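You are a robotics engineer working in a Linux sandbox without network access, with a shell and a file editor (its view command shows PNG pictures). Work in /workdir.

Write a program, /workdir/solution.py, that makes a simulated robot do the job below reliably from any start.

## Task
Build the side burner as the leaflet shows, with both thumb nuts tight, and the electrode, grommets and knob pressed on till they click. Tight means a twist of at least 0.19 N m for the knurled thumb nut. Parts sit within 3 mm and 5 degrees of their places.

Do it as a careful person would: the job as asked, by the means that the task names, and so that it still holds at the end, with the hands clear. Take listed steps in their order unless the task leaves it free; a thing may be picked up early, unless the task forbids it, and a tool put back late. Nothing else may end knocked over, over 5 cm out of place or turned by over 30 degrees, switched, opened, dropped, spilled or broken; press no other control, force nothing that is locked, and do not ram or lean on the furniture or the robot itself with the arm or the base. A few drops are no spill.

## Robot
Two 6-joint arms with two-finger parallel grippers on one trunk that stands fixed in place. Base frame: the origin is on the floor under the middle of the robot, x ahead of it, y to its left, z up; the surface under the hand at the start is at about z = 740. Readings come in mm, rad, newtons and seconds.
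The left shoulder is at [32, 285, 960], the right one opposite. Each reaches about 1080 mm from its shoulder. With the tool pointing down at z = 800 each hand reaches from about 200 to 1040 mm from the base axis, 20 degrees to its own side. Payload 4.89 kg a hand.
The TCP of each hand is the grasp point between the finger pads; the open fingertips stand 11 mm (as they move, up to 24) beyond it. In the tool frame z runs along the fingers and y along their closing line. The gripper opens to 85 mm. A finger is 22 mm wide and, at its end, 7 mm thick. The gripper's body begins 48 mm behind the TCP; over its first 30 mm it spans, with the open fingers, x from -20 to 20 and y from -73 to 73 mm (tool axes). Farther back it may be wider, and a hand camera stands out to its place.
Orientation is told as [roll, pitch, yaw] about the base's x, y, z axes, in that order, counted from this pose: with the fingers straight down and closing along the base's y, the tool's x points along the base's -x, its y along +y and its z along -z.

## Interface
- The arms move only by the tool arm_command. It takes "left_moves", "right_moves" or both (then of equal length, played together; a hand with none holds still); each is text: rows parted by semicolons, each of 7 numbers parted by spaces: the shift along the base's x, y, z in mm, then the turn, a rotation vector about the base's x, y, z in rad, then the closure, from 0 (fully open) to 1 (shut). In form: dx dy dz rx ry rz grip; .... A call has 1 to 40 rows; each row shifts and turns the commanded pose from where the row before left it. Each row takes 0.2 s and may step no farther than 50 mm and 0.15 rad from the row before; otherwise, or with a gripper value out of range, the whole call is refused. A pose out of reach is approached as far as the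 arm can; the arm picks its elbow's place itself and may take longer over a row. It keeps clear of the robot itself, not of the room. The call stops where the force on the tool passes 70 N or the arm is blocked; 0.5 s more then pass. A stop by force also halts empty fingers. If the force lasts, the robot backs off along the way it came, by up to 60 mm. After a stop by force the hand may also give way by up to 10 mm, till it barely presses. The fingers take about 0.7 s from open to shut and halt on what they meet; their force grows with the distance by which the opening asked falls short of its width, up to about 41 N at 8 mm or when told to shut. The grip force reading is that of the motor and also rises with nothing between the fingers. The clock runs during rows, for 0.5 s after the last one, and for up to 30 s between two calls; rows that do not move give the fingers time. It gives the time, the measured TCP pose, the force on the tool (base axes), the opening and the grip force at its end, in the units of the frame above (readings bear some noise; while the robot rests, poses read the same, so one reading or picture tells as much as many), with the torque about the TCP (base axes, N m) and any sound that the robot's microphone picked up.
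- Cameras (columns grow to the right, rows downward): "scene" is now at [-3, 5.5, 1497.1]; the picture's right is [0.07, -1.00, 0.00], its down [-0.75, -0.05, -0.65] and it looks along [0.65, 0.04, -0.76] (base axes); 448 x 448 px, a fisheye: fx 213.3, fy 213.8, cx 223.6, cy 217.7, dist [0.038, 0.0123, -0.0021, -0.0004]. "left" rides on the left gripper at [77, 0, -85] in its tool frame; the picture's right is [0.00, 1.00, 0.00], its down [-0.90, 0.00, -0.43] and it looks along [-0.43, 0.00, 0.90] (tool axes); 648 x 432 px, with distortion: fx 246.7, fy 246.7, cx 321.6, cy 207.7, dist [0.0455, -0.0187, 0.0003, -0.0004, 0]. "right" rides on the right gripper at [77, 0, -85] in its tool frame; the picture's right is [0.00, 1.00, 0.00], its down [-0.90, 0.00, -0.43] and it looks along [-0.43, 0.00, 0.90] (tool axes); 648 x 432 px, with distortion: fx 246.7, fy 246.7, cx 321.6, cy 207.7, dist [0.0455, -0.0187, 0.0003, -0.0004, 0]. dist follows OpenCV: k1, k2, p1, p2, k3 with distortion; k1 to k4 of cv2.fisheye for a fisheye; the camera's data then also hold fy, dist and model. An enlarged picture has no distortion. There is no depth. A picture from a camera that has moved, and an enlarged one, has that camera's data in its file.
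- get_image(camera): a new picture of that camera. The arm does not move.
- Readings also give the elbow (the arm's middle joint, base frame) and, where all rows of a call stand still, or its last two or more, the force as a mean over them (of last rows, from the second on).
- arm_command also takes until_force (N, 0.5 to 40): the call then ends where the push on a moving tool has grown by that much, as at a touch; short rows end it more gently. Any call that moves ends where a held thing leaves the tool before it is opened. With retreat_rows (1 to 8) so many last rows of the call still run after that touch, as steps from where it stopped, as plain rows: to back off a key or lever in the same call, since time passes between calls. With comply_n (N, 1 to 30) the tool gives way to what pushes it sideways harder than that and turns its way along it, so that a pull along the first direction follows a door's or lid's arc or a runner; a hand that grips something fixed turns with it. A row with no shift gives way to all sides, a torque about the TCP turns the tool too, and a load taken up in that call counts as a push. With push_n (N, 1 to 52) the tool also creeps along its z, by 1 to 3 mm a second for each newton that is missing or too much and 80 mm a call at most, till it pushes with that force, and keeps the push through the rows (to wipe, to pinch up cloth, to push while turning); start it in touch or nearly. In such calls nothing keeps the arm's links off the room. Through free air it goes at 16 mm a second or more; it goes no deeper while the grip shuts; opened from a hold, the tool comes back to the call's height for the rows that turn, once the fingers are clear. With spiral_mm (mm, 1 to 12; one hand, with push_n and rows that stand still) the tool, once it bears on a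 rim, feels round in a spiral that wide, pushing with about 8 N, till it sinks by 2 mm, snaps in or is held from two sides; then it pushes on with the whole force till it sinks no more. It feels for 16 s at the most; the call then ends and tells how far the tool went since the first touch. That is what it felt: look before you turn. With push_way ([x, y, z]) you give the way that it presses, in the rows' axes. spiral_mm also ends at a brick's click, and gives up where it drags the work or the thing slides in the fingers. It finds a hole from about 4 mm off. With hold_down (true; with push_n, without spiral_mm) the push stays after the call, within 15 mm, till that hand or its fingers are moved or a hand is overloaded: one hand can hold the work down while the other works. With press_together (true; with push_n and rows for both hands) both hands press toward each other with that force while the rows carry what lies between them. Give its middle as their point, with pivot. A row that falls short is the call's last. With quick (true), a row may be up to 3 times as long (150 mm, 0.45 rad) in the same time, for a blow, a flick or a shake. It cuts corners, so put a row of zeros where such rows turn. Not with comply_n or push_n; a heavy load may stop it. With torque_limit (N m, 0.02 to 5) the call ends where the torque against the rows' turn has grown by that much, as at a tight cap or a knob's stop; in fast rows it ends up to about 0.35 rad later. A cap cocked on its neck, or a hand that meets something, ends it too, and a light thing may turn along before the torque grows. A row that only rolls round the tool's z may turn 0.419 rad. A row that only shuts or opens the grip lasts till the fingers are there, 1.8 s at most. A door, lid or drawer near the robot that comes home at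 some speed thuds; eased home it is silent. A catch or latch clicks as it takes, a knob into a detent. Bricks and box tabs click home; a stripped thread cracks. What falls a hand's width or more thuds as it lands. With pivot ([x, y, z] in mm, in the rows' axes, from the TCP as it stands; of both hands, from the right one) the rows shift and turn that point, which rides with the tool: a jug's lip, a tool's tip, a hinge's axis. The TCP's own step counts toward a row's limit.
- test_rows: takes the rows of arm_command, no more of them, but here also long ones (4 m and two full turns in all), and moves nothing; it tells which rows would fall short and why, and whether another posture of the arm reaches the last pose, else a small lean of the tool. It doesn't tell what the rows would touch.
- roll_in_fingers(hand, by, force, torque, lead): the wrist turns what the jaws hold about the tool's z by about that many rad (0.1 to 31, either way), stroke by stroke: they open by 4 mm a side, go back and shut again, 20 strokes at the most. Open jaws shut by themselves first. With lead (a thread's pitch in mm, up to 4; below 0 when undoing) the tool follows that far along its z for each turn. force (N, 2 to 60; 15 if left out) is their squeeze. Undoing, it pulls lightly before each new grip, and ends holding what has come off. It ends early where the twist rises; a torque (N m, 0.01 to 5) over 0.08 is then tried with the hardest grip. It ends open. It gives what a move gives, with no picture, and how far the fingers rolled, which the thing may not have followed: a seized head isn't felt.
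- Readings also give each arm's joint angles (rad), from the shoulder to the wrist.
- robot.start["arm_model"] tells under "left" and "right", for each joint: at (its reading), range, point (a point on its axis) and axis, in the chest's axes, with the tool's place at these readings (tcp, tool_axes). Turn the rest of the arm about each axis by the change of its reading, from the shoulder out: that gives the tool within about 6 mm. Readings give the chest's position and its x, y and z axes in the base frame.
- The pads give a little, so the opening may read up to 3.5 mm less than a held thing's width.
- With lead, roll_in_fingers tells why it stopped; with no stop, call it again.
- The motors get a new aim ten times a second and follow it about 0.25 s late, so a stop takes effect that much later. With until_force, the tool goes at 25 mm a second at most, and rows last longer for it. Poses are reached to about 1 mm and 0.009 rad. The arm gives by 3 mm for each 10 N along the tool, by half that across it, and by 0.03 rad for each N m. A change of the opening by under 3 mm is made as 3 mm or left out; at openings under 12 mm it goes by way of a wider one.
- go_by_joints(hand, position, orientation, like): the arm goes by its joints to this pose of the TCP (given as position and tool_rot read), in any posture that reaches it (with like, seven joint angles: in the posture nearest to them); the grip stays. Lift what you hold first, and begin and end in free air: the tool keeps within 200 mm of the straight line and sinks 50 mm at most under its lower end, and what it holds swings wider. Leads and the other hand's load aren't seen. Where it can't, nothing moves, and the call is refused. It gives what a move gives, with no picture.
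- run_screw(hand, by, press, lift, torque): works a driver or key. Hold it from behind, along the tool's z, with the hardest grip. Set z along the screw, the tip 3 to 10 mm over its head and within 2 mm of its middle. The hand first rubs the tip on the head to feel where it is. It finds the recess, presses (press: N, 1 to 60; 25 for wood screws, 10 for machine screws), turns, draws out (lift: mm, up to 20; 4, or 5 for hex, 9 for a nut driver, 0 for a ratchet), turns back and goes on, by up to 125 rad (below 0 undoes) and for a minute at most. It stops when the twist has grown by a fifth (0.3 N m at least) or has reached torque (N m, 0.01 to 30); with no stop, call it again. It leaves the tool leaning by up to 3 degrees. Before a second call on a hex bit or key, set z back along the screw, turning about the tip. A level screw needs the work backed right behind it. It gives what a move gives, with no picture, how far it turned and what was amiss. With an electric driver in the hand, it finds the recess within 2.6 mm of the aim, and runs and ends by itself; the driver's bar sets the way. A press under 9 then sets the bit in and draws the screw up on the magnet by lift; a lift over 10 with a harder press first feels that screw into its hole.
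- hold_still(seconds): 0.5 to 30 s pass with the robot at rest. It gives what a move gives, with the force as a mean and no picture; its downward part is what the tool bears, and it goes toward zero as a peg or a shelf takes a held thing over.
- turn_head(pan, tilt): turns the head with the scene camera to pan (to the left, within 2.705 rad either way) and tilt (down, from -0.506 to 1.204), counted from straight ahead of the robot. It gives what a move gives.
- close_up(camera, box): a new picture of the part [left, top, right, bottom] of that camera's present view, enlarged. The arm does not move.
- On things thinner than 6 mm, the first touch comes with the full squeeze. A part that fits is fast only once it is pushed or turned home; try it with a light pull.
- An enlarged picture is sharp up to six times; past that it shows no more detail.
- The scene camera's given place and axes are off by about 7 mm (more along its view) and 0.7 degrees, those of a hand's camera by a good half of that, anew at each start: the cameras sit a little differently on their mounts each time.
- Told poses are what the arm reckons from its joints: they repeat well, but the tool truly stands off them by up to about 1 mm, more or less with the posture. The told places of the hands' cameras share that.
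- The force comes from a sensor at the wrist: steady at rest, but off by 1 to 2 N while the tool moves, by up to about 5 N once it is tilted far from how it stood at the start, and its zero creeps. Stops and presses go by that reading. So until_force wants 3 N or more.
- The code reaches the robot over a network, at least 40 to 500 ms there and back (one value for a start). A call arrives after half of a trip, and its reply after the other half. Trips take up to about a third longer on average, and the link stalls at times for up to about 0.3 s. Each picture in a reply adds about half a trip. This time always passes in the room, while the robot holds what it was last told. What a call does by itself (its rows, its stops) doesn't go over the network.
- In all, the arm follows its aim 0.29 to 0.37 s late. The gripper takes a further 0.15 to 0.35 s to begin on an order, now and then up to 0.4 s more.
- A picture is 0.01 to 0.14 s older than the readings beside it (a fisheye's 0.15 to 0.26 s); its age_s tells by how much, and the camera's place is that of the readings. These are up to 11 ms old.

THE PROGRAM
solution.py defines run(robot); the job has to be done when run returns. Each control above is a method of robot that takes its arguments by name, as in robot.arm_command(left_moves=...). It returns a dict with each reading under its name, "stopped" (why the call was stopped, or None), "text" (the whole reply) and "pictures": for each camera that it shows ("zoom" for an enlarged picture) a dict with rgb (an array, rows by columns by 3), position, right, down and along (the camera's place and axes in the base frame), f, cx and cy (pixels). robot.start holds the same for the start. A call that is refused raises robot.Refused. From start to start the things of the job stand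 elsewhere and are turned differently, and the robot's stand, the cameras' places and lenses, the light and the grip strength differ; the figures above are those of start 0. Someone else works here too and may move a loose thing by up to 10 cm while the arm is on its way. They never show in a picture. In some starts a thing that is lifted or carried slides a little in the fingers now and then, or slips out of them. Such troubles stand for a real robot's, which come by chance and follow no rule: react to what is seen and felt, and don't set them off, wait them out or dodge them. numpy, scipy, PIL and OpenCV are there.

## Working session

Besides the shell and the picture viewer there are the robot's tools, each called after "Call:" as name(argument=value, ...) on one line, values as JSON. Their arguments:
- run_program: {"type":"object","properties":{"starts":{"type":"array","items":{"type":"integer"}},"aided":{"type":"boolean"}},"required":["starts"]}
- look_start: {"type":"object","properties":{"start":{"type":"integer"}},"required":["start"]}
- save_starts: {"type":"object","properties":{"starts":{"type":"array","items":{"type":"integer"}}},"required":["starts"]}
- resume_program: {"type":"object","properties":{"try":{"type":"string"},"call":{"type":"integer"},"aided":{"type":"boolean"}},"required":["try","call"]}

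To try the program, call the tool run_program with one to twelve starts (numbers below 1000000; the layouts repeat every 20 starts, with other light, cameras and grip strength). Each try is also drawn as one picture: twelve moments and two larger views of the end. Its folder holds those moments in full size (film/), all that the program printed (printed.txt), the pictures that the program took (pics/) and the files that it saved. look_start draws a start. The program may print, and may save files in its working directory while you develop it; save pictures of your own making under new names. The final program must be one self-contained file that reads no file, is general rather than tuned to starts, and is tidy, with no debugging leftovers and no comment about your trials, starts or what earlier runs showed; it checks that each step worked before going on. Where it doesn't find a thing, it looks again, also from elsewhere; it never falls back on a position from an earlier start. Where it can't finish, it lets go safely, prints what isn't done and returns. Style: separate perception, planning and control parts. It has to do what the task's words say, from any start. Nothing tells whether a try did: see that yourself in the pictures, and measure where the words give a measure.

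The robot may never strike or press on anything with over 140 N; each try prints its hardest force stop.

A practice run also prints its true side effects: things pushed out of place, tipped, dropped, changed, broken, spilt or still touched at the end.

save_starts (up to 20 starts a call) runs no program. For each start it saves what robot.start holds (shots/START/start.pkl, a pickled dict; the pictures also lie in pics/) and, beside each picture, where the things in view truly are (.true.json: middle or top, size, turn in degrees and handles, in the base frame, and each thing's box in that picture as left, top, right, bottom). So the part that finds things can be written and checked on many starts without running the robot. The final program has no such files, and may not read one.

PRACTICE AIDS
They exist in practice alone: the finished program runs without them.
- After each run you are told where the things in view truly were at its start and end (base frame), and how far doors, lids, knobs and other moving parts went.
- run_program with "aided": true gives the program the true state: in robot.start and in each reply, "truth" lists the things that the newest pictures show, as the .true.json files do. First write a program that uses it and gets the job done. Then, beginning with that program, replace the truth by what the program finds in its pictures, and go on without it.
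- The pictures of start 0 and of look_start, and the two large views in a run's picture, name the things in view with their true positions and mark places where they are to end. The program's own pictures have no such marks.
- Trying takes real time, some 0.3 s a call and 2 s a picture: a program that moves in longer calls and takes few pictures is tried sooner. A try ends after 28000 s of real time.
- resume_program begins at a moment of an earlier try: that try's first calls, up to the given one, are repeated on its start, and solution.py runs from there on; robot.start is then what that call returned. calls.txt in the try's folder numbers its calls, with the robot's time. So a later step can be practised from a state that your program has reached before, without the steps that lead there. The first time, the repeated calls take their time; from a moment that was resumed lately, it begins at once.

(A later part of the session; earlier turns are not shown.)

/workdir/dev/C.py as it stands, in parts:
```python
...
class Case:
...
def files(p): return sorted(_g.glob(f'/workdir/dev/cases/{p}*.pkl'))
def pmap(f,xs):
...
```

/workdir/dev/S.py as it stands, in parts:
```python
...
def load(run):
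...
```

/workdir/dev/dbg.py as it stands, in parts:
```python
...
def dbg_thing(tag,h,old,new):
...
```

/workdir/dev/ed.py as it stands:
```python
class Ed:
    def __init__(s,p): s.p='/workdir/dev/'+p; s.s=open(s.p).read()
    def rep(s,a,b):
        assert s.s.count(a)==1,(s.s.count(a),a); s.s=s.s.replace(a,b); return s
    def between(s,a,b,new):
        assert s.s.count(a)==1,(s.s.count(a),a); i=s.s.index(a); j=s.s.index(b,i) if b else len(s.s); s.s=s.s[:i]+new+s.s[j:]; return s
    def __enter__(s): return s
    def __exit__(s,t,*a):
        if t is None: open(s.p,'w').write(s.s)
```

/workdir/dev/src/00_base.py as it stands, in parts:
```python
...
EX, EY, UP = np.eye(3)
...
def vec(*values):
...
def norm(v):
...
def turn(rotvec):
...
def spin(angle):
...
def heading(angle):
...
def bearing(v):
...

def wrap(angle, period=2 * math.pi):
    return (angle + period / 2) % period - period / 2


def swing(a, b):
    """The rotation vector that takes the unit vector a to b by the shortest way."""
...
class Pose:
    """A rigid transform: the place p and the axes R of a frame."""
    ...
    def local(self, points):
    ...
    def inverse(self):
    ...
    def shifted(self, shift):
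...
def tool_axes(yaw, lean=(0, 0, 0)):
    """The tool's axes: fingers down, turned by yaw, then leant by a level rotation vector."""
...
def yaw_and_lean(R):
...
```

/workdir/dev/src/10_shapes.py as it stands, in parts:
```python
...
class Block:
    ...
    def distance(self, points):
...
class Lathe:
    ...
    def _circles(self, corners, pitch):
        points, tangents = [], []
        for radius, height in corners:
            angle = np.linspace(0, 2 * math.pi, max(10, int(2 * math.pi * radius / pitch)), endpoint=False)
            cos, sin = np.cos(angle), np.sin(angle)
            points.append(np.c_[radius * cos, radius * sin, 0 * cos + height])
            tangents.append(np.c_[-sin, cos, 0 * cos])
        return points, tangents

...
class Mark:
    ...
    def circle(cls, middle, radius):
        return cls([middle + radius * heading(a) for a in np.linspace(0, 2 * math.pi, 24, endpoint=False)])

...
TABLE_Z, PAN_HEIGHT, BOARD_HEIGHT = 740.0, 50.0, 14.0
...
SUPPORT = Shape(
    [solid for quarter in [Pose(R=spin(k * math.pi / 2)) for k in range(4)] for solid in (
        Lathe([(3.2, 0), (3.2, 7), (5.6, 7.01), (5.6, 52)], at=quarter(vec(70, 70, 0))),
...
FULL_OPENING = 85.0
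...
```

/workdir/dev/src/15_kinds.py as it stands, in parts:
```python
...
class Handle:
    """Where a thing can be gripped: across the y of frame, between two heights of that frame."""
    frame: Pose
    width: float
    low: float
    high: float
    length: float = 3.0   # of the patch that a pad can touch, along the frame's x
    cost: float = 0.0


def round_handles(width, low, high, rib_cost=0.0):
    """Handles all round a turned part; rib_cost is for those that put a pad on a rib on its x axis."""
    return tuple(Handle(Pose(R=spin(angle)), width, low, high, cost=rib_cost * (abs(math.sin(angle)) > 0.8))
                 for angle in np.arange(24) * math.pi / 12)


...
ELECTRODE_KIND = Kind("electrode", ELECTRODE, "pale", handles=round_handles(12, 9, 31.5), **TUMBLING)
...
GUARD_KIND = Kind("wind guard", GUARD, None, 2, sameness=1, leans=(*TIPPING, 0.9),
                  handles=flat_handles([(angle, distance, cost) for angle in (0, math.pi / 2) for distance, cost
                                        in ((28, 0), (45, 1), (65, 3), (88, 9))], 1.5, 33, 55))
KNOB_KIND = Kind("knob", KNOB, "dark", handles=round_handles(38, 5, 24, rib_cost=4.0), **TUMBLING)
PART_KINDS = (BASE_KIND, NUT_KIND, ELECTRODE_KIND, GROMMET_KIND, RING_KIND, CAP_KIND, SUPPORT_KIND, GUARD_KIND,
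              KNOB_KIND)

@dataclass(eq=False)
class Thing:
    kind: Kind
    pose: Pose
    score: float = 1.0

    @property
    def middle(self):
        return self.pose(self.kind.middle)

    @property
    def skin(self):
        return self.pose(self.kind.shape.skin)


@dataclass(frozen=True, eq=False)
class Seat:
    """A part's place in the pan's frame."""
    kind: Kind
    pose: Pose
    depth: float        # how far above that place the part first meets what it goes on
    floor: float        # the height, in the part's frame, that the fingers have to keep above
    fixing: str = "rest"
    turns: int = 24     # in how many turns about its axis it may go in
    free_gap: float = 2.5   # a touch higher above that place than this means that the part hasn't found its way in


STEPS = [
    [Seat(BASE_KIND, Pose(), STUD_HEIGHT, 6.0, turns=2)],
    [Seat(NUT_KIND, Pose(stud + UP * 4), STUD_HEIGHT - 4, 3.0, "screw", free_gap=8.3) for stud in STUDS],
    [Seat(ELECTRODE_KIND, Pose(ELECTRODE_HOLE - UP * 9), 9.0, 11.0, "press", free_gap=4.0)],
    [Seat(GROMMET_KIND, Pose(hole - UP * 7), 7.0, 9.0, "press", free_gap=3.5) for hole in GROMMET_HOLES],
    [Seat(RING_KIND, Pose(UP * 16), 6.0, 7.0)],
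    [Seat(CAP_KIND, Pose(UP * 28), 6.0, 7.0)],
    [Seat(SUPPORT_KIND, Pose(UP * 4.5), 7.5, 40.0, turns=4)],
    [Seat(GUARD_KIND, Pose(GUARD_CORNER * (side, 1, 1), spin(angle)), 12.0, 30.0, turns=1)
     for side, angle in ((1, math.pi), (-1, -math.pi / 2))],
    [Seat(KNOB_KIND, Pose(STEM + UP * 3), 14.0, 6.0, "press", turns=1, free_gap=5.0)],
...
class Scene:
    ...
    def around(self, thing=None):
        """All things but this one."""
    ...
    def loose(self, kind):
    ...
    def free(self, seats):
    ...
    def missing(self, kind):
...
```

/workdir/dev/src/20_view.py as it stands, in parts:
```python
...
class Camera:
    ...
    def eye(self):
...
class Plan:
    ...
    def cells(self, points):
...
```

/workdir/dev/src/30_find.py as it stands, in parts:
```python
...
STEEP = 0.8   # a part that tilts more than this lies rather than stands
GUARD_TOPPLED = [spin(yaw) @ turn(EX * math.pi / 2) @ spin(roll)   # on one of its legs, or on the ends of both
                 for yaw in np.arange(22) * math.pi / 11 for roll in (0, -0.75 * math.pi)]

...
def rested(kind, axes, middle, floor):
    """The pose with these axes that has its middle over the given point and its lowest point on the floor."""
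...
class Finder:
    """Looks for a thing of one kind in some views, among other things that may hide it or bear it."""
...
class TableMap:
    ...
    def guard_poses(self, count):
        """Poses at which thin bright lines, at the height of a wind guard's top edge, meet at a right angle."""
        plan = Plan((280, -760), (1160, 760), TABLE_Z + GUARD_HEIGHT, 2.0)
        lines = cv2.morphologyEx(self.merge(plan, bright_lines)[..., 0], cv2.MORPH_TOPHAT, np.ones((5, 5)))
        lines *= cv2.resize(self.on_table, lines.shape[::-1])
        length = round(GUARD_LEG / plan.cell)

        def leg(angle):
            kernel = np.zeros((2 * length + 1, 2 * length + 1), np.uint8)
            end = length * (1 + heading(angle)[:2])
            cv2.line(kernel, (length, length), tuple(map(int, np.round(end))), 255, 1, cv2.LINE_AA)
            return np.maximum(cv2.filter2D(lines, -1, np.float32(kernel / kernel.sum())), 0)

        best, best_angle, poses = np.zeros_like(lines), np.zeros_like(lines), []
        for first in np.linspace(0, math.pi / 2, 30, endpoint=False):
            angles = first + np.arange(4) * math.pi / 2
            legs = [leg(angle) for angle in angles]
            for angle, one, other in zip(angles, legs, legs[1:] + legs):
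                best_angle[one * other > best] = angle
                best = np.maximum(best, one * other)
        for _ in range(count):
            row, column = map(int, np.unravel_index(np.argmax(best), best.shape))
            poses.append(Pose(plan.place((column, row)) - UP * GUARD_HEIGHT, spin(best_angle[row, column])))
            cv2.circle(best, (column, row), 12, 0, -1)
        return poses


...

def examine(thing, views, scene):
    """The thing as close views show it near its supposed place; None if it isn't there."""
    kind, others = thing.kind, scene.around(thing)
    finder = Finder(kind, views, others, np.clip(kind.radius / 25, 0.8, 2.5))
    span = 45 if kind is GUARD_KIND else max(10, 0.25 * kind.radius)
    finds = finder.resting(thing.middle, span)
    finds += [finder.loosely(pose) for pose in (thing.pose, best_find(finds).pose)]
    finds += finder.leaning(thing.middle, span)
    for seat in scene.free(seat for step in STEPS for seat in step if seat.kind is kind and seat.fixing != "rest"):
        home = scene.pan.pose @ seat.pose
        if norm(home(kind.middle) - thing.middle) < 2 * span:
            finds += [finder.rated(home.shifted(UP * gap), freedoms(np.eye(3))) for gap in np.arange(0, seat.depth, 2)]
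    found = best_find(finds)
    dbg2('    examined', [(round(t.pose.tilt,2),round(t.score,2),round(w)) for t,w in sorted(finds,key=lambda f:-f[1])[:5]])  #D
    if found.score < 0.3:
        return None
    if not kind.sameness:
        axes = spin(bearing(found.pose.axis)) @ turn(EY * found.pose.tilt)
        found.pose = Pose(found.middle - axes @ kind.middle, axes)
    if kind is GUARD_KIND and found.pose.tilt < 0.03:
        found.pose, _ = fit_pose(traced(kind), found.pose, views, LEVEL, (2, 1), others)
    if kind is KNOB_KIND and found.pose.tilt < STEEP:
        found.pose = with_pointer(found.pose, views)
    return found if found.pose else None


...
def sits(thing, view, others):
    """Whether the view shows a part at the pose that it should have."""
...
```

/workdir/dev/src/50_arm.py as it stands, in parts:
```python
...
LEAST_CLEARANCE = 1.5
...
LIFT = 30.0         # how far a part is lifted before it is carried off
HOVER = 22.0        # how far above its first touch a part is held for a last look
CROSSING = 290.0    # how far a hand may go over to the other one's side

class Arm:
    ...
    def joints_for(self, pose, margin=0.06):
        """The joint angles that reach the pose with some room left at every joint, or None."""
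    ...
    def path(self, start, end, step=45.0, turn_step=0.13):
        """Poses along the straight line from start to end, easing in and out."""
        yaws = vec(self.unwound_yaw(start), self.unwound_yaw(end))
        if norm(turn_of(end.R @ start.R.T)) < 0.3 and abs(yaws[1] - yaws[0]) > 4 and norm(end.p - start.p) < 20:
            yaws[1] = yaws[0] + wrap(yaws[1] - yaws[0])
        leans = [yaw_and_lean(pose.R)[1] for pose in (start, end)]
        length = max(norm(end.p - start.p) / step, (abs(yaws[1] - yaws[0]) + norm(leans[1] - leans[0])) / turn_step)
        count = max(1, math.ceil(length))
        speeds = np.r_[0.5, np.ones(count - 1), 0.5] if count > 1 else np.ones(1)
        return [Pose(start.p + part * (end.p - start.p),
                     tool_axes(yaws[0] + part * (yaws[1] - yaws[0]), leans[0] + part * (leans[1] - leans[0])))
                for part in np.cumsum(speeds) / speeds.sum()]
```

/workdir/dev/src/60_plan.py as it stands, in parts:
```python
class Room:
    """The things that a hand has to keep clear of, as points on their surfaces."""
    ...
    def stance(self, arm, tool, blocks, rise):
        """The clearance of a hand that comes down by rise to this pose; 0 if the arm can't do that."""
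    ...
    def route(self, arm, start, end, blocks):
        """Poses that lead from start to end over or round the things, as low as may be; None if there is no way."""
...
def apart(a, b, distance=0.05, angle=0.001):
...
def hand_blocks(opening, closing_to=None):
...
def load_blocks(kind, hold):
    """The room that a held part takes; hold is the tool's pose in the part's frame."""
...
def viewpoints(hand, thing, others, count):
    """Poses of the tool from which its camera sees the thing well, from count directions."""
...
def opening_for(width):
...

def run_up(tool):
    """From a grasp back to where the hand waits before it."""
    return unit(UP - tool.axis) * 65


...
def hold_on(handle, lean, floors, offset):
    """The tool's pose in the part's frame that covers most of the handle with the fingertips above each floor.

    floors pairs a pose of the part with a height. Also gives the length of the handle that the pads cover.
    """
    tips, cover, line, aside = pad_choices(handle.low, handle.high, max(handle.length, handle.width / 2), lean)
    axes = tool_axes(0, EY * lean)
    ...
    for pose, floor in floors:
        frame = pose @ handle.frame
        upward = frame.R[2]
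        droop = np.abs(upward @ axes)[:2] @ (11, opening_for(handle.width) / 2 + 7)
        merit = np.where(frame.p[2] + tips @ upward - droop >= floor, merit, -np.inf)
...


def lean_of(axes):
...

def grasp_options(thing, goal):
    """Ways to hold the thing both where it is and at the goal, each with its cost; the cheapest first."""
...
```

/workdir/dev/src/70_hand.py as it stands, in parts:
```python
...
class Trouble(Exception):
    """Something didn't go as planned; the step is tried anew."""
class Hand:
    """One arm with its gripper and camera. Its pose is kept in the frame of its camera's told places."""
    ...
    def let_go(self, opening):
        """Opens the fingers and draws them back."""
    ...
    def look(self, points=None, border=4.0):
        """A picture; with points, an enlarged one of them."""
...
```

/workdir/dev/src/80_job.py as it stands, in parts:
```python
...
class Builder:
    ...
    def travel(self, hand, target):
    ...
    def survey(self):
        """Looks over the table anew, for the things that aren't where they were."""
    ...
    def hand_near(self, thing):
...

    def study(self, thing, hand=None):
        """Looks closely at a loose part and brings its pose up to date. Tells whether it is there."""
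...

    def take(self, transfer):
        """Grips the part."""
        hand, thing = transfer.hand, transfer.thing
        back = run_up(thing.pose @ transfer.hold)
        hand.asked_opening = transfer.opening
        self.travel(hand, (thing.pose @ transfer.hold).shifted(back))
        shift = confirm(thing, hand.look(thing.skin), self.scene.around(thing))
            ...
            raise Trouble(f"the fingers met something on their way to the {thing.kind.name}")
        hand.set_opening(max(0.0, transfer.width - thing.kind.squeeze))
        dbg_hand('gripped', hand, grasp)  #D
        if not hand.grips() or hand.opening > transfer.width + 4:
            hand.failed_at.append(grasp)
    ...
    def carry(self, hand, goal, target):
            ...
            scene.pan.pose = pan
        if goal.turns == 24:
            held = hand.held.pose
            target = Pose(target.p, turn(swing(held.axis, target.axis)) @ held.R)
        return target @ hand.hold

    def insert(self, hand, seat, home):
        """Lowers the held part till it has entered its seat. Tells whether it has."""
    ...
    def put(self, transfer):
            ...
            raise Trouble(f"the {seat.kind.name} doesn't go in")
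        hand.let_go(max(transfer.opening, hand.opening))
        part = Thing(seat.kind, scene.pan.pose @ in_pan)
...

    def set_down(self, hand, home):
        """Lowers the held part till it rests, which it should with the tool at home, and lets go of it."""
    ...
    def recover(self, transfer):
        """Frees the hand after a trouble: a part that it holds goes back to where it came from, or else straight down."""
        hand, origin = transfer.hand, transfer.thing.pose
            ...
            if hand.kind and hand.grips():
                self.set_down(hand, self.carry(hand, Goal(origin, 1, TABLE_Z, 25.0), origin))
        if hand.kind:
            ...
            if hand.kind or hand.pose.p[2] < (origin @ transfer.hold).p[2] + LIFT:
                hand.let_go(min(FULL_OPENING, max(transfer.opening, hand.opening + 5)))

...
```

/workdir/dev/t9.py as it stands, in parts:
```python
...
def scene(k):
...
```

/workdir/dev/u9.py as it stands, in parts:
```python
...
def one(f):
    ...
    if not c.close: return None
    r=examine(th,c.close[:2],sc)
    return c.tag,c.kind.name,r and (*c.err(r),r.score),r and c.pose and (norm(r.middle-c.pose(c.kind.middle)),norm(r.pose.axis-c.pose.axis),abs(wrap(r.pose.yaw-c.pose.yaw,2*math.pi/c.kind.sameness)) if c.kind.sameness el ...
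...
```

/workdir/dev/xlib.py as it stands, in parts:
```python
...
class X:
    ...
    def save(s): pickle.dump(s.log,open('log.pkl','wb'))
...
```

```bash
cd /workdir/dev; cat /tmp/u7.out; cp -r src src_bak2; python - <<'EOF'
from ed import Ed
with Ed('src/15_kinds.py') as e:
    e.rep('''    cost: float = 0.0

''','''    cost: float = 0.0
    slack: float = 10.0   # by how much the fingers open wider than that

    @property
    def opening(self):
        return max(self.width + self.slack, 15.0)

''')
with Ed('src/60_plan.py') as e:
    e.rep('''                for part in np.cumsum(speeds) / speeds.sum()]


''','''                for part in np.cumsum(speeds) / speeds.sum()]

''')
    e.between('''@dataclass(eq=False)
class Goal:''','''def run_up(''','''@dataclass(eq=False)
class Goal:
    """Where to put a part, coming down from rise above and with the fingers above floor.

    poses tells, for each pose that will do, what it costs to go on from there; they differ by turns about the vertical.
    With roll, a round part is turned about its axis till the fingers close level, and by roll more.
    """
    poses: dict
    floor: float = TABLE_Z + 1.6
    rise: float = 25.0
    seat: Seat = None
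    roll: float = None

    @classmethod
    def of_seat(cls, seat, pan):
        pose = pan @ seat.pose
        poses = [pose @ Pose(R=spin(angle)) for angle in all_round(seat.turns)]
        return cls(dict.fromkeys(poses, 0.0), pose.p[2] + seat.floor, seat.depth + HOVER, seat)

    def targets(self, handle):
        rolled = Pose() if self.roll is None else Pose(R=spin(self.roll) @ handle.frame.R.T)
        return [(pose @ rolled, later) for pose, later in self.poses.items()]


@dataclass(eq=False)
class Transfer:
    """One hand's way to take a thing to a goal; hold is the tool's pose in the thing's frame."""
    hand: object
    thing: Thing
    goal: Goal
    target: Pose
    handle: Handle
    hold: Pose
    cost: float


''')
    e.rep("opening_for(handle.width) / 2 + 7","handle.opening / 2 + 7")
    e.between('''def grasp_options(''',None,'''def makeshift_handles(thing):
    """Handles for a round part that lies with too little room at its sides: narrow ones, and skew ones."""
    handles = []
    for skew in all_round(24):
        frame = Pose(thing.middle, spin(bearing(thing.pose.axis) + skew))
        skin = frame.local(thing.skin)
        across = skin[np.abs(skin[:, 0]) < 12, 1]
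        frame = thing.pose.inverse() @ frame @ Pose(EY * (across.min() + across.max()) / 2)
        cost = 6 + 6 * abs(math.sin(2 * skew)) + 3 * abs(math.sin(skew))
        handles.append(Handle(frame, round(np.ptp(across)), -4, 4, cost=cost, slack=6.0))
    return handles


def grasp_options(thing, goal, handles):
    """Ways to hold the thing both where it is and at the goal, each with its cost; the cheapest first."""
    leans = [sign * lean for lean in (0, 0.2, 0.4, 0.52, 1.05, 1.17, 1.37) for sign in (1, -1)][1:] + [math.pi / 2]
    leans += [lean - math.copysign(math.pi, lean) for lean in leans]
    floor, options = thing.skin[:, 2].min() + 1.6, []
    steepest = 0.05 if goal.seat and goal.seat.fixing == "screw" else 1.1
    for handle in handles:
        target = goal.targets(handle)[0][0]
        for lean in leans:
            axes = handle.frame.R @ tool_axes(0, EY * lean)
            taking, putting = thing.pose.R @ axes, target.R @ axes
            if lean_of(taking) > 1.1 or lean_of(putting) > steepest or abs(taking[2, 1]) > 0.72:
                continue
            for higher, offset in ((0, 0), (0, 5), (0, -5), (BOARD_HEIGHT, 0)):
                hold, covered = hold_on(handle, lean, [(thing.pose, floor + higher), (target, goal.floor)], offset)
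                if covered >= 5:
                    cost = (5 * (lean_of(taking) + lean_of(putting)) + 8 * abs(taking[2, 1]) + handle.cost
                            + 20 * max(0, abs(taking[2, 1]) - 0.5) + 0.5 * max(0, 10 - covered) + 0.6 * abs(offset)
                            + 0.15 * higher)
                    options.append((cost, handle, hold))
    return sorted(options, key=lambda option: option[0])


def transfers(hands, thing, goal, room, handles):
    """The ways to take the thing to the goal in one grip that leave the hand room at both ends; the cheapest first."""
    judged, waiting = {}, []

    def stance_cost(hand, tool, handle, rise):
        key = (hand.side, handle.opening, *np.round(np.r_[tool.p * 10, tool.R.ravel() * 100, rise]).astype(int))
        if key not in judged:
            clearance = room.stance(hand.arm, tool, hand_blocks(handle.opening, handle.width), rise)
            twist = abs(wrap(yaw_and_lean(tool.R)[0] - bearing(tool.p - hand.arm.hub)))
            reach = norm(tool(UP * -242) - hand.arm.hub)
            failures = sum(not apart(tool, pose, 90, 0.3) for pose in hand.failed_at)
            judged[key] = np.inf if clearance <= LEAST_CLEARANCE else (
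                0.25 * max(0, 8 - clearance) ** 2 + 0.15 * twist ** 2 + reach / 400 + max(0, reach - 850) / 30
                + 8 * failures)
        return judged[key]

    for cost, handle, hold in grasp_options(thing, goal, handles):
        waiting.sort(key=lambda way: way.cost)
        while waiting and waiting[0].cost < cost + min(goal.poses.values()) + 2:
            yield waiting.pop(0)
        grasp, skin = thing.pose @ hold, hold.local(thing.kind.shape.skin)
        if min(block.distance(skin).min() for block in hand_blocks(handle.opening)) < LEAST_CLEARANCE:
            continue
        for hand in hands:
            so_far = cost + stance_cost(hand, grasp, handle, run_up(grasp))
            if np.isfinite(so_far) and hand.arm.joints_for(grasp.shifted(UP * LIFT)) is not None:
                ways = [Transfer(hand, thing, goal, target, handle, hold,
                                 so_far + stance_cost(hand, target @ hold, handle, UP * goal.rise) + later)
                        for target, later in goal.targets(handle)]
                waiting += [way for way in ways if np.isfinite(way.cost)]
    yield from sorted(waiting, key=lambda way: way.cost)


def plan_transfer(hands, thing, goal, others, more_handles=()):
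    """The best way to take the thing to the goal in one grip; None if there is none."""
    room = Room(others)
    for way in itertools.islice(transfers(hands, thing, goal, room, [*thing.kind.handles, *more_handles]), 12):
        start, end = (thing.pose @ way.hold).shifted(UP * LIFT), (way.target @ way.hold).shifted(UP * goal.rise)
        if room.route(way.hand.arm, start, end, hand_blocks(way.handle.width) + load_blocks(thing.kind, way.hold)):
            return way
    return None


def cheapest(ways):
    return min(filter(None, ways), key=lambda way: way.cost, default=None)


def free_spots(scene, thing, count=3):
    """Roomy places on the table to set a part down on; first those that both hands reach."""
    points = Room(scene.around(thing)).points[::3, :2]
    inner = cv2.distanceTransform(scene.table.on_table, cv2.DIST_L2, 3) * scene.table.plan.cell
    spots = np.array(list(itertools.product(np.arange(380, 900, 20.0), np.arange(-600, 601, 20.0), [TABLE_Z])))
    columns, rows = np.round(scene.table.plan.cells(spots)).astype(int).T
    room = np.minimum(cdist(spots[:, :2], points).min(1), inner[rows, columns] + 20) - thing.kind.radius
    merit = (np.minimum(room, 90) - 0.15 * np.maximum(np.abs(spots[:, 1]) - 150, 0) - 0.02 * np.abs(spots[:, 0] - 520)
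             - 0.2 * np.maximum(spots[:, 0] - 740, 0))
    chosen = []
    for k in np.argsort(-merit):
        if len(chosen) < count and room[k] > 20 and all(norm(spots[k] - spot) > 130 for spot in chosen):
            chosen.append(spots[k])
    return chosen


def on_table(kind, axes, spot, turns=12):
    """Poses of a part that rests at the spot with these axes, turned all round about the vertical."""
    return [rested(kind, spin(angle) @ axes, spot, TABLE_Z) for angle in all_round(turns)]


def plan_aside(hands, thing, scene):
    """A transfer that takes the thing, as it lies or stands, to where there is more room; None if there is none."""
    lying = not thing.kind.sameness and abs(math.cos(thing.pose.tilt)) < 0.8
    for spot in free_spots(scene, thing):
        goal = Goal(dict.fromkeys(on_table(thing.kind, thing.pose.R, spot), 0.0))
        way = plan_transfer(hands, thing, goal, scene.around(thing), makeshift_handles(thing) if lying else ())
        if way:
            return way
    return None


def neighbours(thing, scene):
    """The loose parts that may keep the hand from this one; the nearest first."""
    gaps = {other: cdist(other.skin, thing.skin).min()
            for other in scene.others if other is not thing and other.kind.handles}
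    return sorted((other for other in gaps if gaps[other] < 50), key=gaps.get)


def plan_step(hands, thing, seat, scene):
    """The next transfer on the thing's way to its seat: straight there, or to where it can be gripped better."""
    kind, others = thing.kind, scene.around(thing)

    def to_seat(part):
        fit = kind is ELECTRODE_KIND or part.pose.tilt < STEEP
        return plan_transfer(hands, part, Goal.of_seat(seat, scene.pan.pose), others) if fit else None

    def to_feet(part):
        return plan_transfer(hands, part, Goal(dict.fromkeys(on_table(kind, np.eye(3), part.middle), 0.0)), others)

    def by_way_of(spot, tilt, onward):
        """The best transfer that leaves the part at the spot with this tilt, from where onward finds a way."""
        poses = on_table(kind, turn(EY * tilt), spot)
        if tilt == math.pi / 2 or seat.turns < 24 and thing.pose.tilt < STEEP:
            ways = [onward(Thing(kind, pose)) for pose in poses]
        else:
            ways = [onward(Thing(kind, rested(kind, np.eye(3), spot, TABLE_Z)))] * len(poses)
        costs = {pose: way.cost for pose, way in zip(poses, ways) if way}
        rolls = (0.0, math.pi) if tilt else (None,)
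        return cheapest(plan_transfer(hands, thing, Goal(costs, roll=roll), others) for roll in rolls if costs)

    direct = to_seat(thing)
    if direct and direct.cost < 26:
        return direct
    stages = [(math.pi / 2, to_seat)] * (kind is ELECTRODE_KIND) + [(0.0, to_seat)]
    if thing.pose.tilt > 2:
        stages.append((TIPPED, to_seat) if kind.radius > 27 else (math.pi / 2, to_feet))
    for (tilt, onward), spot in itertools.product(stages, free_spots(scene, thing)):
        way = by_way_of(spot, tilt, onward)
        if way:
            return cheapest([direct, way])
    return direct or plan_aside(hands, thing, scene)
''')
    e.rep('''CROSSING = 290.0    #''','''TIPPED = 1.2        # a flat part that is let go on its rim at this tilt sinks onto its underside
CROSSING = 290.0    #''')
with Ed('src/00_base.py') as e:
    e.rep('''def wrap(angle''','''def all_round(count):
    return np.arange(count) * 2 * math.pi / count


def wrap(angle''')
with Ed('src/15_kinds.py') as e:
    e.rep("for angle in np.arange(24) * math.pi / 12)","for angle in all_round(24))")
with Ed('src/10_shapes.py') as e:
    e.rep("for a in np.linspace(0, 2 * math.pi, 24, endpoint=False)])","for angle in all_round(24)])").rep("radius * heading(a) for","radius * heading(angle) for")
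    e.rep("angle = np.linspace(0, 2 * math.pi, max(10, int(2 * math.pi * radius / pitch)), endpoint=False)","angle = all_round(max(10, int(2 * math.pi * radius / pitch)))")
    e.rep("[Pose(R=spin(k * math.pi / 2)) for k in range(4)]","[Pose(R=spin(angle)) for angle in all_round(4)]")
with Ed('src/30_find.py') as e:
    e.rep("for yaw in np.arange(22) * math.pi / 11 for","for yaw in all_round(22) for")
    e.rep("angles = first + np.arange(4) * math.pi / 2","angles = first + all_round(4)")
EOF
python - <<'EOF'
import sys; sys.path.insert(0,'/workdir/dev')
from S import *
print([(k.name,round(k.radius,1)) for k in PART_KINDS])
EOF
```

```text
[('burner base', 75.6), ('thumb nut', 13.7), ('electrode', 20.2), ('grommet', 13.1), ('flame ring', 30.3), ('burner cap', 29.5), ('pan support', 107.5), ('wind guard', 77.0), ('knob', 23.4)]Traceback (most recent call last):
  File "<stdin>", line 14, in <module>
  File "/workdir/dev/ed.py", line 4, in rep
    assert s.s.count(a)==1,(s.s.count(a),a); s.s=s.s.replace(a,b); return s
           ^^^^^^^^^^^^^^^
AssertionError: (0, '                for part in np.cumsum(speeds) / speeds.sum()]\n\n\n')
```

```bash
ls -t /tmp/bash_jobs.1000/ | head -3; d=$(ls -t /tmp/bash_jobs.1000/ | sed -n 2p); ls /tmp/bash_jobs.1000/$d; grep -l makeshift_handles -r /tmp/bash_jobs.1000 2>/dev/null | head; head -c 200 /workdir/dev/src/60_plan.py | od -c | head -2
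```

```text
15111c0447f4
d18dbdef0a68
8823f90b161a
pid
stderr
stdout
waiter
0000000  \n  \n   c   l   a   s   s       R   o   o   m   :  \n        
0000020           "   "   "   T   h   e       t   h   i   n   g   s    
```

```bash
cd /workdir/dev; cat > /tmp/tail60.py <<'EOF'
def makeshift_handles(thing):
    """Handles for a round part that lies with too little room at its sides: narrow ones, and skew ones."""
    handles = []
    for skew in all_round(24):
        frame = Pose(thing.middle, spin(bearing(thing.pose.axis) + skew))
        skin = frame.local(thing.skin)
        across = skin[np.abs(skin[:, 0]) < 12, 1]
        frame = thing.pose.inverse() @ frame @ Pose(EY * (across.min() + across.max()) / 2)
        cost = 6 + 6 * abs(math.sin(2 * skew)) + 3 * abs(math.sin(skew))
        handles.append(Handle(frame, round(np.ptp(across)), -4, 4, cost=cost, slack=6.0))
    return handles


def grasp_options(thing, goal, handles):
    """Ways to hold the thing both where it is and at the goal, each with its cost; the cheapest first."""
    leans = [sign * lean for lean in (0, 0.2, 0.4, 0.52, 1.05, 1.17, 1.37) for sign in (1, -1)][1:] + [math.pi / 2]
    leans += [lean - math.copysign(math.pi, lean) for lean in leans]
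    floor, options = thing.skin[:, 2].min() + 1.6, []
    steepest = 0.05 if goal.seat and goal.seat.fixing == "screw" else 1.1
    for handle in handles:
        target = goal.targets(handle)[0][0]
        for lean in leans:
            axes = handle.frame.R @ tool_axes(0, EY * lean)
            taking, putting = thing.pose.R @ axes, target.R @ axes
            slant = abs(taking[2, 1])
            if lean_of(taking) > 1.1 or lean_of(putting) > steepest or slant > 0.72:
                continue
            for higher, offset in ((0, 0), (0, 5), (0, -5), (BOARD_HEIGHT, 0)):
                hold, covered = hold_on(handle, lean, [(thing.pose, floor + higher), (target, goal.floor)], offset)
                if covered >= 5:
                    cost = (5 * (lean_of(taking) + lean_of(putting)) + 8 * slant + 20 * max(0, slant - 0.5)
                            + handle.cost + 0.5 * max(0, 10 - covered) + 0.6 * abs(offset) + 0.15 * higher)
                    options.append((cost, handle, hold))
    return sorted(options, key=lambda option: option[0])


def transfers(hands, thing, goal, room, handles):
    """The ways to take the thing to the goal in one grip that leave the hand room at both ends; the cheapest first."""
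    judged, waiting = {}, []

    def stance_cost(hand, tool, handle, rise):
        key = (hand.side, handle.opening, *np.round(np.r_[tool.p * 10, tool.R.ravel() * 100, rise]).astype(int))
        if key not in judged:
            clearance = room.stance(hand.arm, tool, hand_blocks(handle.opening, handle.width), rise)
            twist = abs(wrap(yaw_and_lean(tool.R)[0] - bearing(tool.p - hand.arm.hub)))
            reach = norm(tool(UP * -242) - hand.arm.hub)
            failures = sum(not apart(tool, pose, 90, 0.3) for pose in hand.failed_at)
            judged[key] = np.inf if clearance <= LEAST_CLEARANCE else (
                0.25 * max(0, 8 - clearance) ** 2 + 0.15 * twist ** 2 + reach / 400 + max(0, reach - 850) / 30
                + 8 * failures)
        return judged[key]

    for cost, handle, hold in grasp_options(thing, goal, handles):
        waiting.sort(key=lambda way: way.cost)
        while waiting and waiting[0].cost < cost + min(goal.poses.values()) + 2:
            yield waiting.pop(0)
        grasp, skin = thing.pose @ hold, hold.local(thing.kind.shape.skin)
        if min(block.distance(skin).min() for block in hand_blocks(handle.opening)) < LEAST_CLEARANCE:
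            continue
        for hand in hands:
            so_far = cost + stance_cost(hand, grasp, handle, run_up(grasp))
            if np.isfinite(so_far) and hand.arm.joints_for(grasp.shifted(UP * LIFT)) is not None:
                ways = [Transfer(hand, thing, goal, target, handle, hold,
                                 so_far + stance_cost(hand, target @ hold, handle, UP * goal.rise) + later)
                        for target, later in goal.targets(handle)]
                waiting += [way for way in ways if np.isfinite(way.cost)]
    yield from sorted(waiting, key=lambda way: way.cost)


def plan_transfer(hands, thing, goal, others, more_handles=()):
    """The best way to take the thing to the goal in one grip; None if there is none."""
    room = Room(others)
    for way in itertools.islice(transfers(hands, thing, goal, room, [*thing.kind.handles, *more_handles]), 12):
        start, end = (thing.pose @ way.hold).shifted(UP * LIFT), (way.target @ way.hold).shifted(UP * goal.rise)
        if room.route(way.hand.arm, start, end, hand_blocks(way.handle.width) + load_blocks(thing.kind, way.hold)):
            return way
    return None


def cheapest(ways):
    return min(filter(None, ways), key=lambda way: way.cost, default=None)


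def free_spots(scene, thing, count=3):
    """Roomy places on the table to set a part down on; first those that both hands reach."""
    points = Room(scene.around(thing)).points[::3, :2]
    inner = cv2.distanceTransform(scene.table.on_table, cv2.DIST_L2, 3) * scene.table.plan.cell
    spots = np.array(list(itertools.product(np.arange(380, 900, 20.0), np.arange(-600, 601, 20.0), [TABLE_Z])))
    columns, rows = np.round(scene.table.plan.cells(spots)).astype(int).T
    room = np.minimum(cdist(spots[:, :2], points).min(1), inner[rows, columns] + 20) - thing.kind.radius
    merit = (np.minimum(room, 90) - 0.15 * np.maximum(np.abs(spots[:, 1]) - 150, 0) - 0.02 * np.abs(spots[:, 0] - 520)
             - 0.2 * np.maximum(spots[:, 0] - 740, 0))
    chosen = []
    for k in np.argsort(-merit):
        if len(chosen) < count and room[k] > 20 and all(norm(spots[k] - spot) > 130 for spot in chosen):
            chosen.append(spots[k])
    return chosen


def on_table(kind, axes, spot, turns=12):
    """Poses of a part that rests at the spot with these axes, turned all round about the vertical."""
    return [rested(kind, spin(angle) @ axes, spot, TABLE_Z) for angle in all_round(turns)]


def plan_aside(hands, thing, scene):
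    """A transfer that takes the thing, as it lies or stands, to where there is more room; None if there is none."""
    lying = not thing.kind.sameness and abs(math.cos(thing.pose.tilt)) < 0.8
    for spot in free_spots(scene, thing):
        goal = Goal(dict.fromkeys(on_table(thing.kind, thing.pose.R, spot), 0.0))
        way = plan_transfer(hands, thing, goal, scene.around(thing), makeshift_handles(thing) if lying else ())
        if way:
            return way
    return None


def neighbours(thing, scene):
    """The loose parts that may keep the hand from this one; the nearest first."""
    gaps = {other: cdist(other.skin, thing.skin).min()
            for other in scene.others if other is not thing and other.kind.handles}
    return sorted((other for other in gaps if gaps[other] < 50), key=gaps.get)


def plan_step(hands, thing, seat, scene):
    """The next transfer on the thing's way to its seat: straight there, or to where it can be gripped better."""
    kind, others = thing.kind, scene.around(thing)

    def to_seat(part):
        fit = kind is ELECTRODE_KIND or part.pose.tilt < STEEP
        return plan_transfer(hands, part, Goal.of_seat(seat, scene.pan.pose), others) if fit else None

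    def to_feet(part):
        return plan_transfer(hands, part, Goal(dict.fromkeys(on_table(kind, np.eye(3), part.middle), 0.0)), others)

    def by_way_of(spot, tilt, onward):
        """The best transfer that leaves the part at the spot with this tilt, from where onward finds a way."""
        poses = on_table(kind, turn(EY * tilt), spot)
        if tilt == math.pi / 2 or (seat.turns < 24 and thing.pose.tilt < STEEP):
            ways = [onward(Thing(kind, pose)) for pose in poses]
        else:
            ways = [onward(Thing(kind, rested(kind, np.eye(3), spot, TABLE_Z)))] * len(poses)
        costs = {pose: way.cost for pose, way in zip(poses, ways) if way}
        rolls = (0.0, math.pi) if tilt else (None,)
        return cheapest(plan_transfer(hands, thing, Goal(costs, roll=roll), others) for roll in rolls if costs)

    direct = to_seat(thing)
    if direct and direct.cost < 26:
        return direct
    stages = [(math.pi / 2, to_seat)] * (kind is ELECTRODE_KIND) + [(0.0, to_seat)]
    if thing.pose.tilt > 2:
        stages.append((TIPPED, to_seat) if kind.radius > 27 else (math.pi / 2, to_feet))
    for (tilt, onward), spot in itertools.product(stages, free_spots(scene, thing)):
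        way = by_way_of(spot, tilt, onward)
        if way:
            return cheapest([direct, way])
    return direct or plan_aside(hands, thing, scene)
EOF
cat > /tmp/goal60.py <<'EOF'
@dataclass(eq=False)
class Goal:
    """Where to put a part, coming down from rise above and with the fingers above floor.

    poses tells, for each pose that will do, what it costs to go on from there; they differ by turns about the vertical.
    With roll, a round part is turned about its axis till the fingers close level, and by roll more.
    """
    poses: dict
    floor: float = TABLE_Z + 1.6
    rise: float = 25.0
    seat: Seat = None
    roll: float = None

    @classmethod
    def of_seat(cls, seat, pan):
        pose = pan @ seat.pose
        poses = [pose @ Pose(R=spin(angle)) for angle in all_round(seat.turns)]
        return cls(dict.fromkeys(poses, 0.0), pose.p[2] + seat.floor, seat.depth + HOVER, seat)

    def targets(self, handle):
        rolled = Pose() if self.roll is None else Pose(R=spin(self.roll) @ handle.frame.R.T)
        return [(pose @ rolled, later) for pose, later in self.poses.items()]


@dataclass(eq=False)
class Transfer:
    """One hand's way to take a thing to a goal; hold is the tool's pose in the thing's frame."""
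    hand: object
    thing: Thing
    goal: Goal
    target: Pose
    handle: Handle
    hold: Pose
    cost: float


EOF
cat > /tmp/e1.py <<'EOF'
from ed import Ed
with Ed('src/60_plan.py') as e:
    e.between('@dataclass(eq=False)\nclass Goal:','def run_up(',open('/tmp/goal60.py').read())
    e.rep("opening_for(handle.width) / 2 + 7","handle.opening / 2 + 7")
    e.between('def grasp_options(',None,open('/tmp/tail60.py').read())
with Ed('src/50_arm.py') as e:
    e.rep('''CROSSING = 290.0    #''','''TIPPED = 1.2        # a flat part that is let go on its rim at this tilt sinks onto its underside
CROSSING = 290.0    #''')
    e.s=e.s.rstrip('\n')+'\n'
with Ed('src/00_base.py') as e:
    e.rep('''def wrap(angle''','''def all_round(count):
    return np.arange(count) * 2 * math.pi / count


def wrap(angle''')
with Ed('src/15_kinds.py') as e:
    e.rep("for angle in np.arange(24) * math.pi / 12)","for angle in all_round(24))")
with Ed('src/10_shapes.py') as e:
    e.rep("for a in np.linspace(0, 2 * math.pi, 24, endpoint=False)])","for angle in all_round(24)])").rep("radius * heading(a) for","radius * heading(angle) for")
    e.rep("angle = np.linspace(0, 2 * math.pi, max(10, int(2 * math.pi * radius / pitch)), endpoint=False)","angle = all_round(max(10, int(2 * math.pi * radius / pitch)))")
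    e.rep("[Pose(R=spin(k * math.pi / 2)) for k in range(4)]","[Pose(R=spin(angle)) for angle in all_round(4)]")
with Ed('src/30_find.py') as e:
    e.rep("for yaw in np.arange(22) * math.pi / 11 for","for yaw in all_round(22) for")
    e.rep("angles = first + np.arange(4) * math.pi / 2","angles = first + all_round(4)")
EOF
PYTHONPATH=. python /tmp/e1.py; cat /tmp/u7.out
```

```text
(no output)
```

```bash
cd /workdir/dev; cat > /tmp/e2.py <<'EOF'
from ed import Ed
with Ed('src/15_kinds.py') as e:
    e.rep('''    slack: float = 10.0   # by how much the fingers open wider than that
''','''    slack: float = 10.0   # by how much the fingers open wider than the width
    give: float = 0.0     # by how much the width may shrink as the thing turns between the closing fingers
''')
with Ed('src/60_plan.py') as e:
    e.rep('''        handles.append(Handle(frame, round(np.ptp(across)), -4, 4, cost=cost, slack=6.0))
''','''        width, least = round(np.ptp(across)), np.ptp(thing.kind.shape.skin, axis=0).min()
        handles.append(Handle(frame, width, -4, 4, cost=cost, slack=6.0, give=width - least))
''')
with Ed('src/30_find.py') as e:
    e.rep('''def examine(thing, views, scene):
    """The thing as close views show it near its supposed place; None if it isn't there."""
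    kind, others = thing.kind, scene.around(thing)
    finder = Finder(kind, views, others, np.clip(kind.radius / 25, 0.8, 2.5))
    span = 45 if kind is GUARD_KIND else max(10, 0.25 * kind.radius)
''','''def examine(thing, views, scene, span):
    """The thing as close views show it within span of its supposed place; None if it isn't there."""
    kind, others = thing.kind, scene.around(thing)
    span = max(span, 45 if kind is GUARD_KIND else 0.25 * kind.radius)
    finder = Finder(kind, views, others, np.clip(max(kind.radius, span) / 25, 0.8, 2.5))
''')
    e.rep("< 2 * span:","< span + 10:").rep("if found.score < 0.3:","if found.score < 0.42:")
with Ed('src/80_job.py') as e:
    e.between('''    def study(self''','''    def take(self''','''    def close_views(self, hand, thing, border):
        """Enlarged pictures of the thing, from two directions."""
        hand.asked_opening = FULL_OPENING
        for pose in viewpoints(hand, thing, self.scene.around(thing), 2):
            self.travel(hand, pose)
            yield hand.look(thing.skin, border)

    def study(self, thing, hand=None):
        """Looks closely at a loose part, if need be also around it, to update its pose. Tells whether it is there."""
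        hand = hand or self.hand_near(thing)

        def found_within(span):
            views = list(self.close_views(hand, thing, span + 4))
            found = examine(thing, views, self.scene, span) if views else None
            dbg_thing('studied', hand, thing, found)  #D
            thing.pose = found.pose if found else thing.pose
            return bool(found)

        there = found_within(10) or (found_within(40) and found_within(10))
        if not there:
            self.scene.others.remove(thing)
        return there

    # ---- Handling

    def consider(self, thing, plan):
        """The transfer that plan gives for the thing, once the hand that is to make it has looked at it closely."""
        hand = self.hand_near(thing)
        for _ in self.hands:
            if not self.study(thing, hand):
                self.in_doubt = True
                raise Trouble(f"the {thing.kind.name} isn't where it was seen")
            transfer = plan(self.hands, self.scene, thing)
            if transfer is None or transfer.hand is hand:
                break
            hand = transfer.hand
        return transfer

    def choose(self, step):
        """The next transfer that brings a part nearer to one of the step's free seats, or makes room for that."""
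        scene, kind = self.scene, step[0].kind
        if self.in_doubt or not scene.loose(kind):
            self.survey()
        pairs = sorted((min(((norm(thing.pose.p - scene.pan.pose(seat.pose.p)), thing, seat)
                             for seat in scene.free(step)), key=lambda pair: pair[0]) for thing in scene.loose(kind)),
                       key=lambda pair: pair[0])
        for _, thing, seat in pairs:
            plans = [(thing, functools.partial(plan_step, seat=seat))]
            plans += [(neighbour, plan_aside) for neighbour in neighbours(thing, scene)]
            transfer = next(filter(None, itertools.starmap(self.consider, plans)), None)
            if transfer:
                return transfer
        self.in_doubt = True
        raise Trouble(f"no {kind.name} is to be seen within reach")

''')
    e.rep("hand, thing = transfer.hand, transfer.thing\n        back","hand, thing, handle = transfer.hand, transfer.thing, transfer.handle\n        back")
    e.rep("hand.asked_opening = transfer.opening\n","hand.asked_opening = handle.opening\n")
    e.rep("max(0.0, transfer.width - thing.kind.squeeze)","max(0.0, handle.width - handle.give - thing.kind.squeeze)").rep("hand.opening > transfer.width + 4","hand.opening > handle.width + 4")
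    e.rep('''        if goal.turns == 24:
            held = hand.held.pose
            target = Pose(target.p, turn(swing(held.axis, target.axis)) @ held.R)
''','')
    e.between('''        hand.let_go(max(transfer.opening, hand.opening))''','''    def set_down''','''        hand.let_go(max(transfer.handle.opening, hand.opening))
        part = Thing(seat.kind, scene.pan.pose @ in_pan)
        scene.others.append(part)
        views = itertools.chain([hand.look(part.skin, 10)], self.close_views(hand, part, 10))
        dbg_thing('built', hand, part, part)  #D
        fixed = fixed and (hand.snapped or seat.fixing != "press")
        if not fixed or not any(sits(part, view, scene.around(part)) for view in views):
            raise Trouble(f"the {seat.kind.name} doesn't sit as it should")
        scene.others.remove(part)
        scene.filled.append(seat)

''')
    e.rep("Goal(origin, 1, TABLE_Z, 25.0)","Goal({origin: 0.0})").rep("max(transfer.opening, hand.opening + 5)","max(transfer.handle.opening, hand.opening + 5)")
    e.rep('''"""Frees the hand after a trouble: a part that it holds goes back to where it came from, or else straight down."""''','''"""Frees the hand after a trouble: a held part goes back to where it came from, or else straight down."""''')
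with Ed('src/60_plan.py') as e:
    e.rep("def plan_aside(hands, thing, scene):","def plan_aside(hands, scene, thing):").rep("def plan_step(hands, thing, seat, scene):","def plan_step(hands, scene, thing, seat):").rep("plan_aside(hands, thing, scene)\n","plan_aside(hands, scene, thing)\n")
with Ed('u9.py') as e: e.rep("examine(th,c.close[:2],sc)","examine(th,c.close[:2],sc,10)")
EOF
PYTHONPATH=. python /tmp/e2.py; cat > v1.py <<'EOF'
# planner test on dropped parts: perception by close views, then the chain of transfers
from C import *
import S,os
class R_: pass
def hands(k):
    r=R_(); r.start=pickle.load(open(f'/workdir/shots/{k%20}/start.pkl','rb')); return [Hand(r,s) for s in('left','right')]
def canon(th):
    if not th.kind.sameness:
        axes=spin(bearing(th.pose.axis))@turn(EY*th.pose.tilt); th.pose=Pose(th.middle-axes@th.kind.middle,axes)
def chain(H,sc,th,seat):
    o='';ok=False
    for i in range(6):
        t0=time.time(); tr=plan_step(H,sc,th,seat)
        if tr is None: tr=next(filter(None,(plan_aside(H,sc,n) for n in neighbours(th,sc))),None)
        if tr is None: o+=' NONE'; break
        t=tr.thing; g=t.pose@tr.hold; p=tr.target@tr.hold
        o+=f" {'' if t is th else '<'+t.kind.name+'>'}{tr.hand.side[0]}{tr.cost:.0f}({lean_of(g.R):.1f},{lean_of(p.R):.1f}){'M' if tr.handle.slack<10 else ''}"+('' if tr.goal.seat else f'->T{tr.target.tilt:.1f}')+(f' {time.time()-t0:.0f}s' if time.time()-t0>8 else '')
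        if tr.goal.seat: ok=True; break
        t.pose=tr.target
        if abs(t.pose.tilt-TIPPED)<0.01: t.pose=rested(t.kind,np.eye(3),t.middle,TABLE_Z)
        if t.kind is not KNOB_KIND: canon(t)
    return ok,o
def found(c):
    f=f'/workdir/dev/cases/pose_{c.name}.npy'; sc=c.scene; sc.others=[t for t in sc.others if t in c.others]
    th=Thing(c.kind,Pose(c.centre-c.kind.middle)); sc.others.append(th)
    if not os.path.exists(f):
        r=examine(th,c.close[:2],sc,10); np.save(f,np.vstack([r.pose.p,r.pose.R]))
    a=np.load(f); th.pose=Pose(a[0],a[1:]); return th
def one(f):
    c=Case(f); sc=c.scene
    if c.kind.count==1: c.others=[t for t in c.others if t.kind is not c.kind]
    elif sc.missing(c.kind)<=0 and len(c.others)==len(sc.around()):
        c.others.remove(min(sc.loose(c.kind),key=lambda t:norm(t.middle-vec(*c.d['at']))))
    th=found(c); H=hands(int(c.name.split('-')[1].split('_')[0]))
    seat=min((s for s in sc.free(_SEATS) if s.kind is c.kind),key=lambda s:norm(sc.pan.pose(s.pose.p)-th.pose.p))
    ok,o=chain(H,sc,th,seat); return ok,c.tag+o
if __name__=='__main__':
    fs=[f for f in files('drop') if not sys.argv[1:] or any(a in f for a in sys.argv[1:])]
    R=pmap(one,fs)
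    for ok,o in R:
        if o.count('(')!=1 or not ok or len(fs)<10: print(o)
    print(sum(r[0] for r in R),len(R))
EOF
sleep 200; cat /tmp/u7.out; ps aux | grep u7 | head -3
```

```text
(no output)
```

```bash
cat /tmp/u7.out; ps aux | grep u7 | head -3
```

```text
(no output)
```

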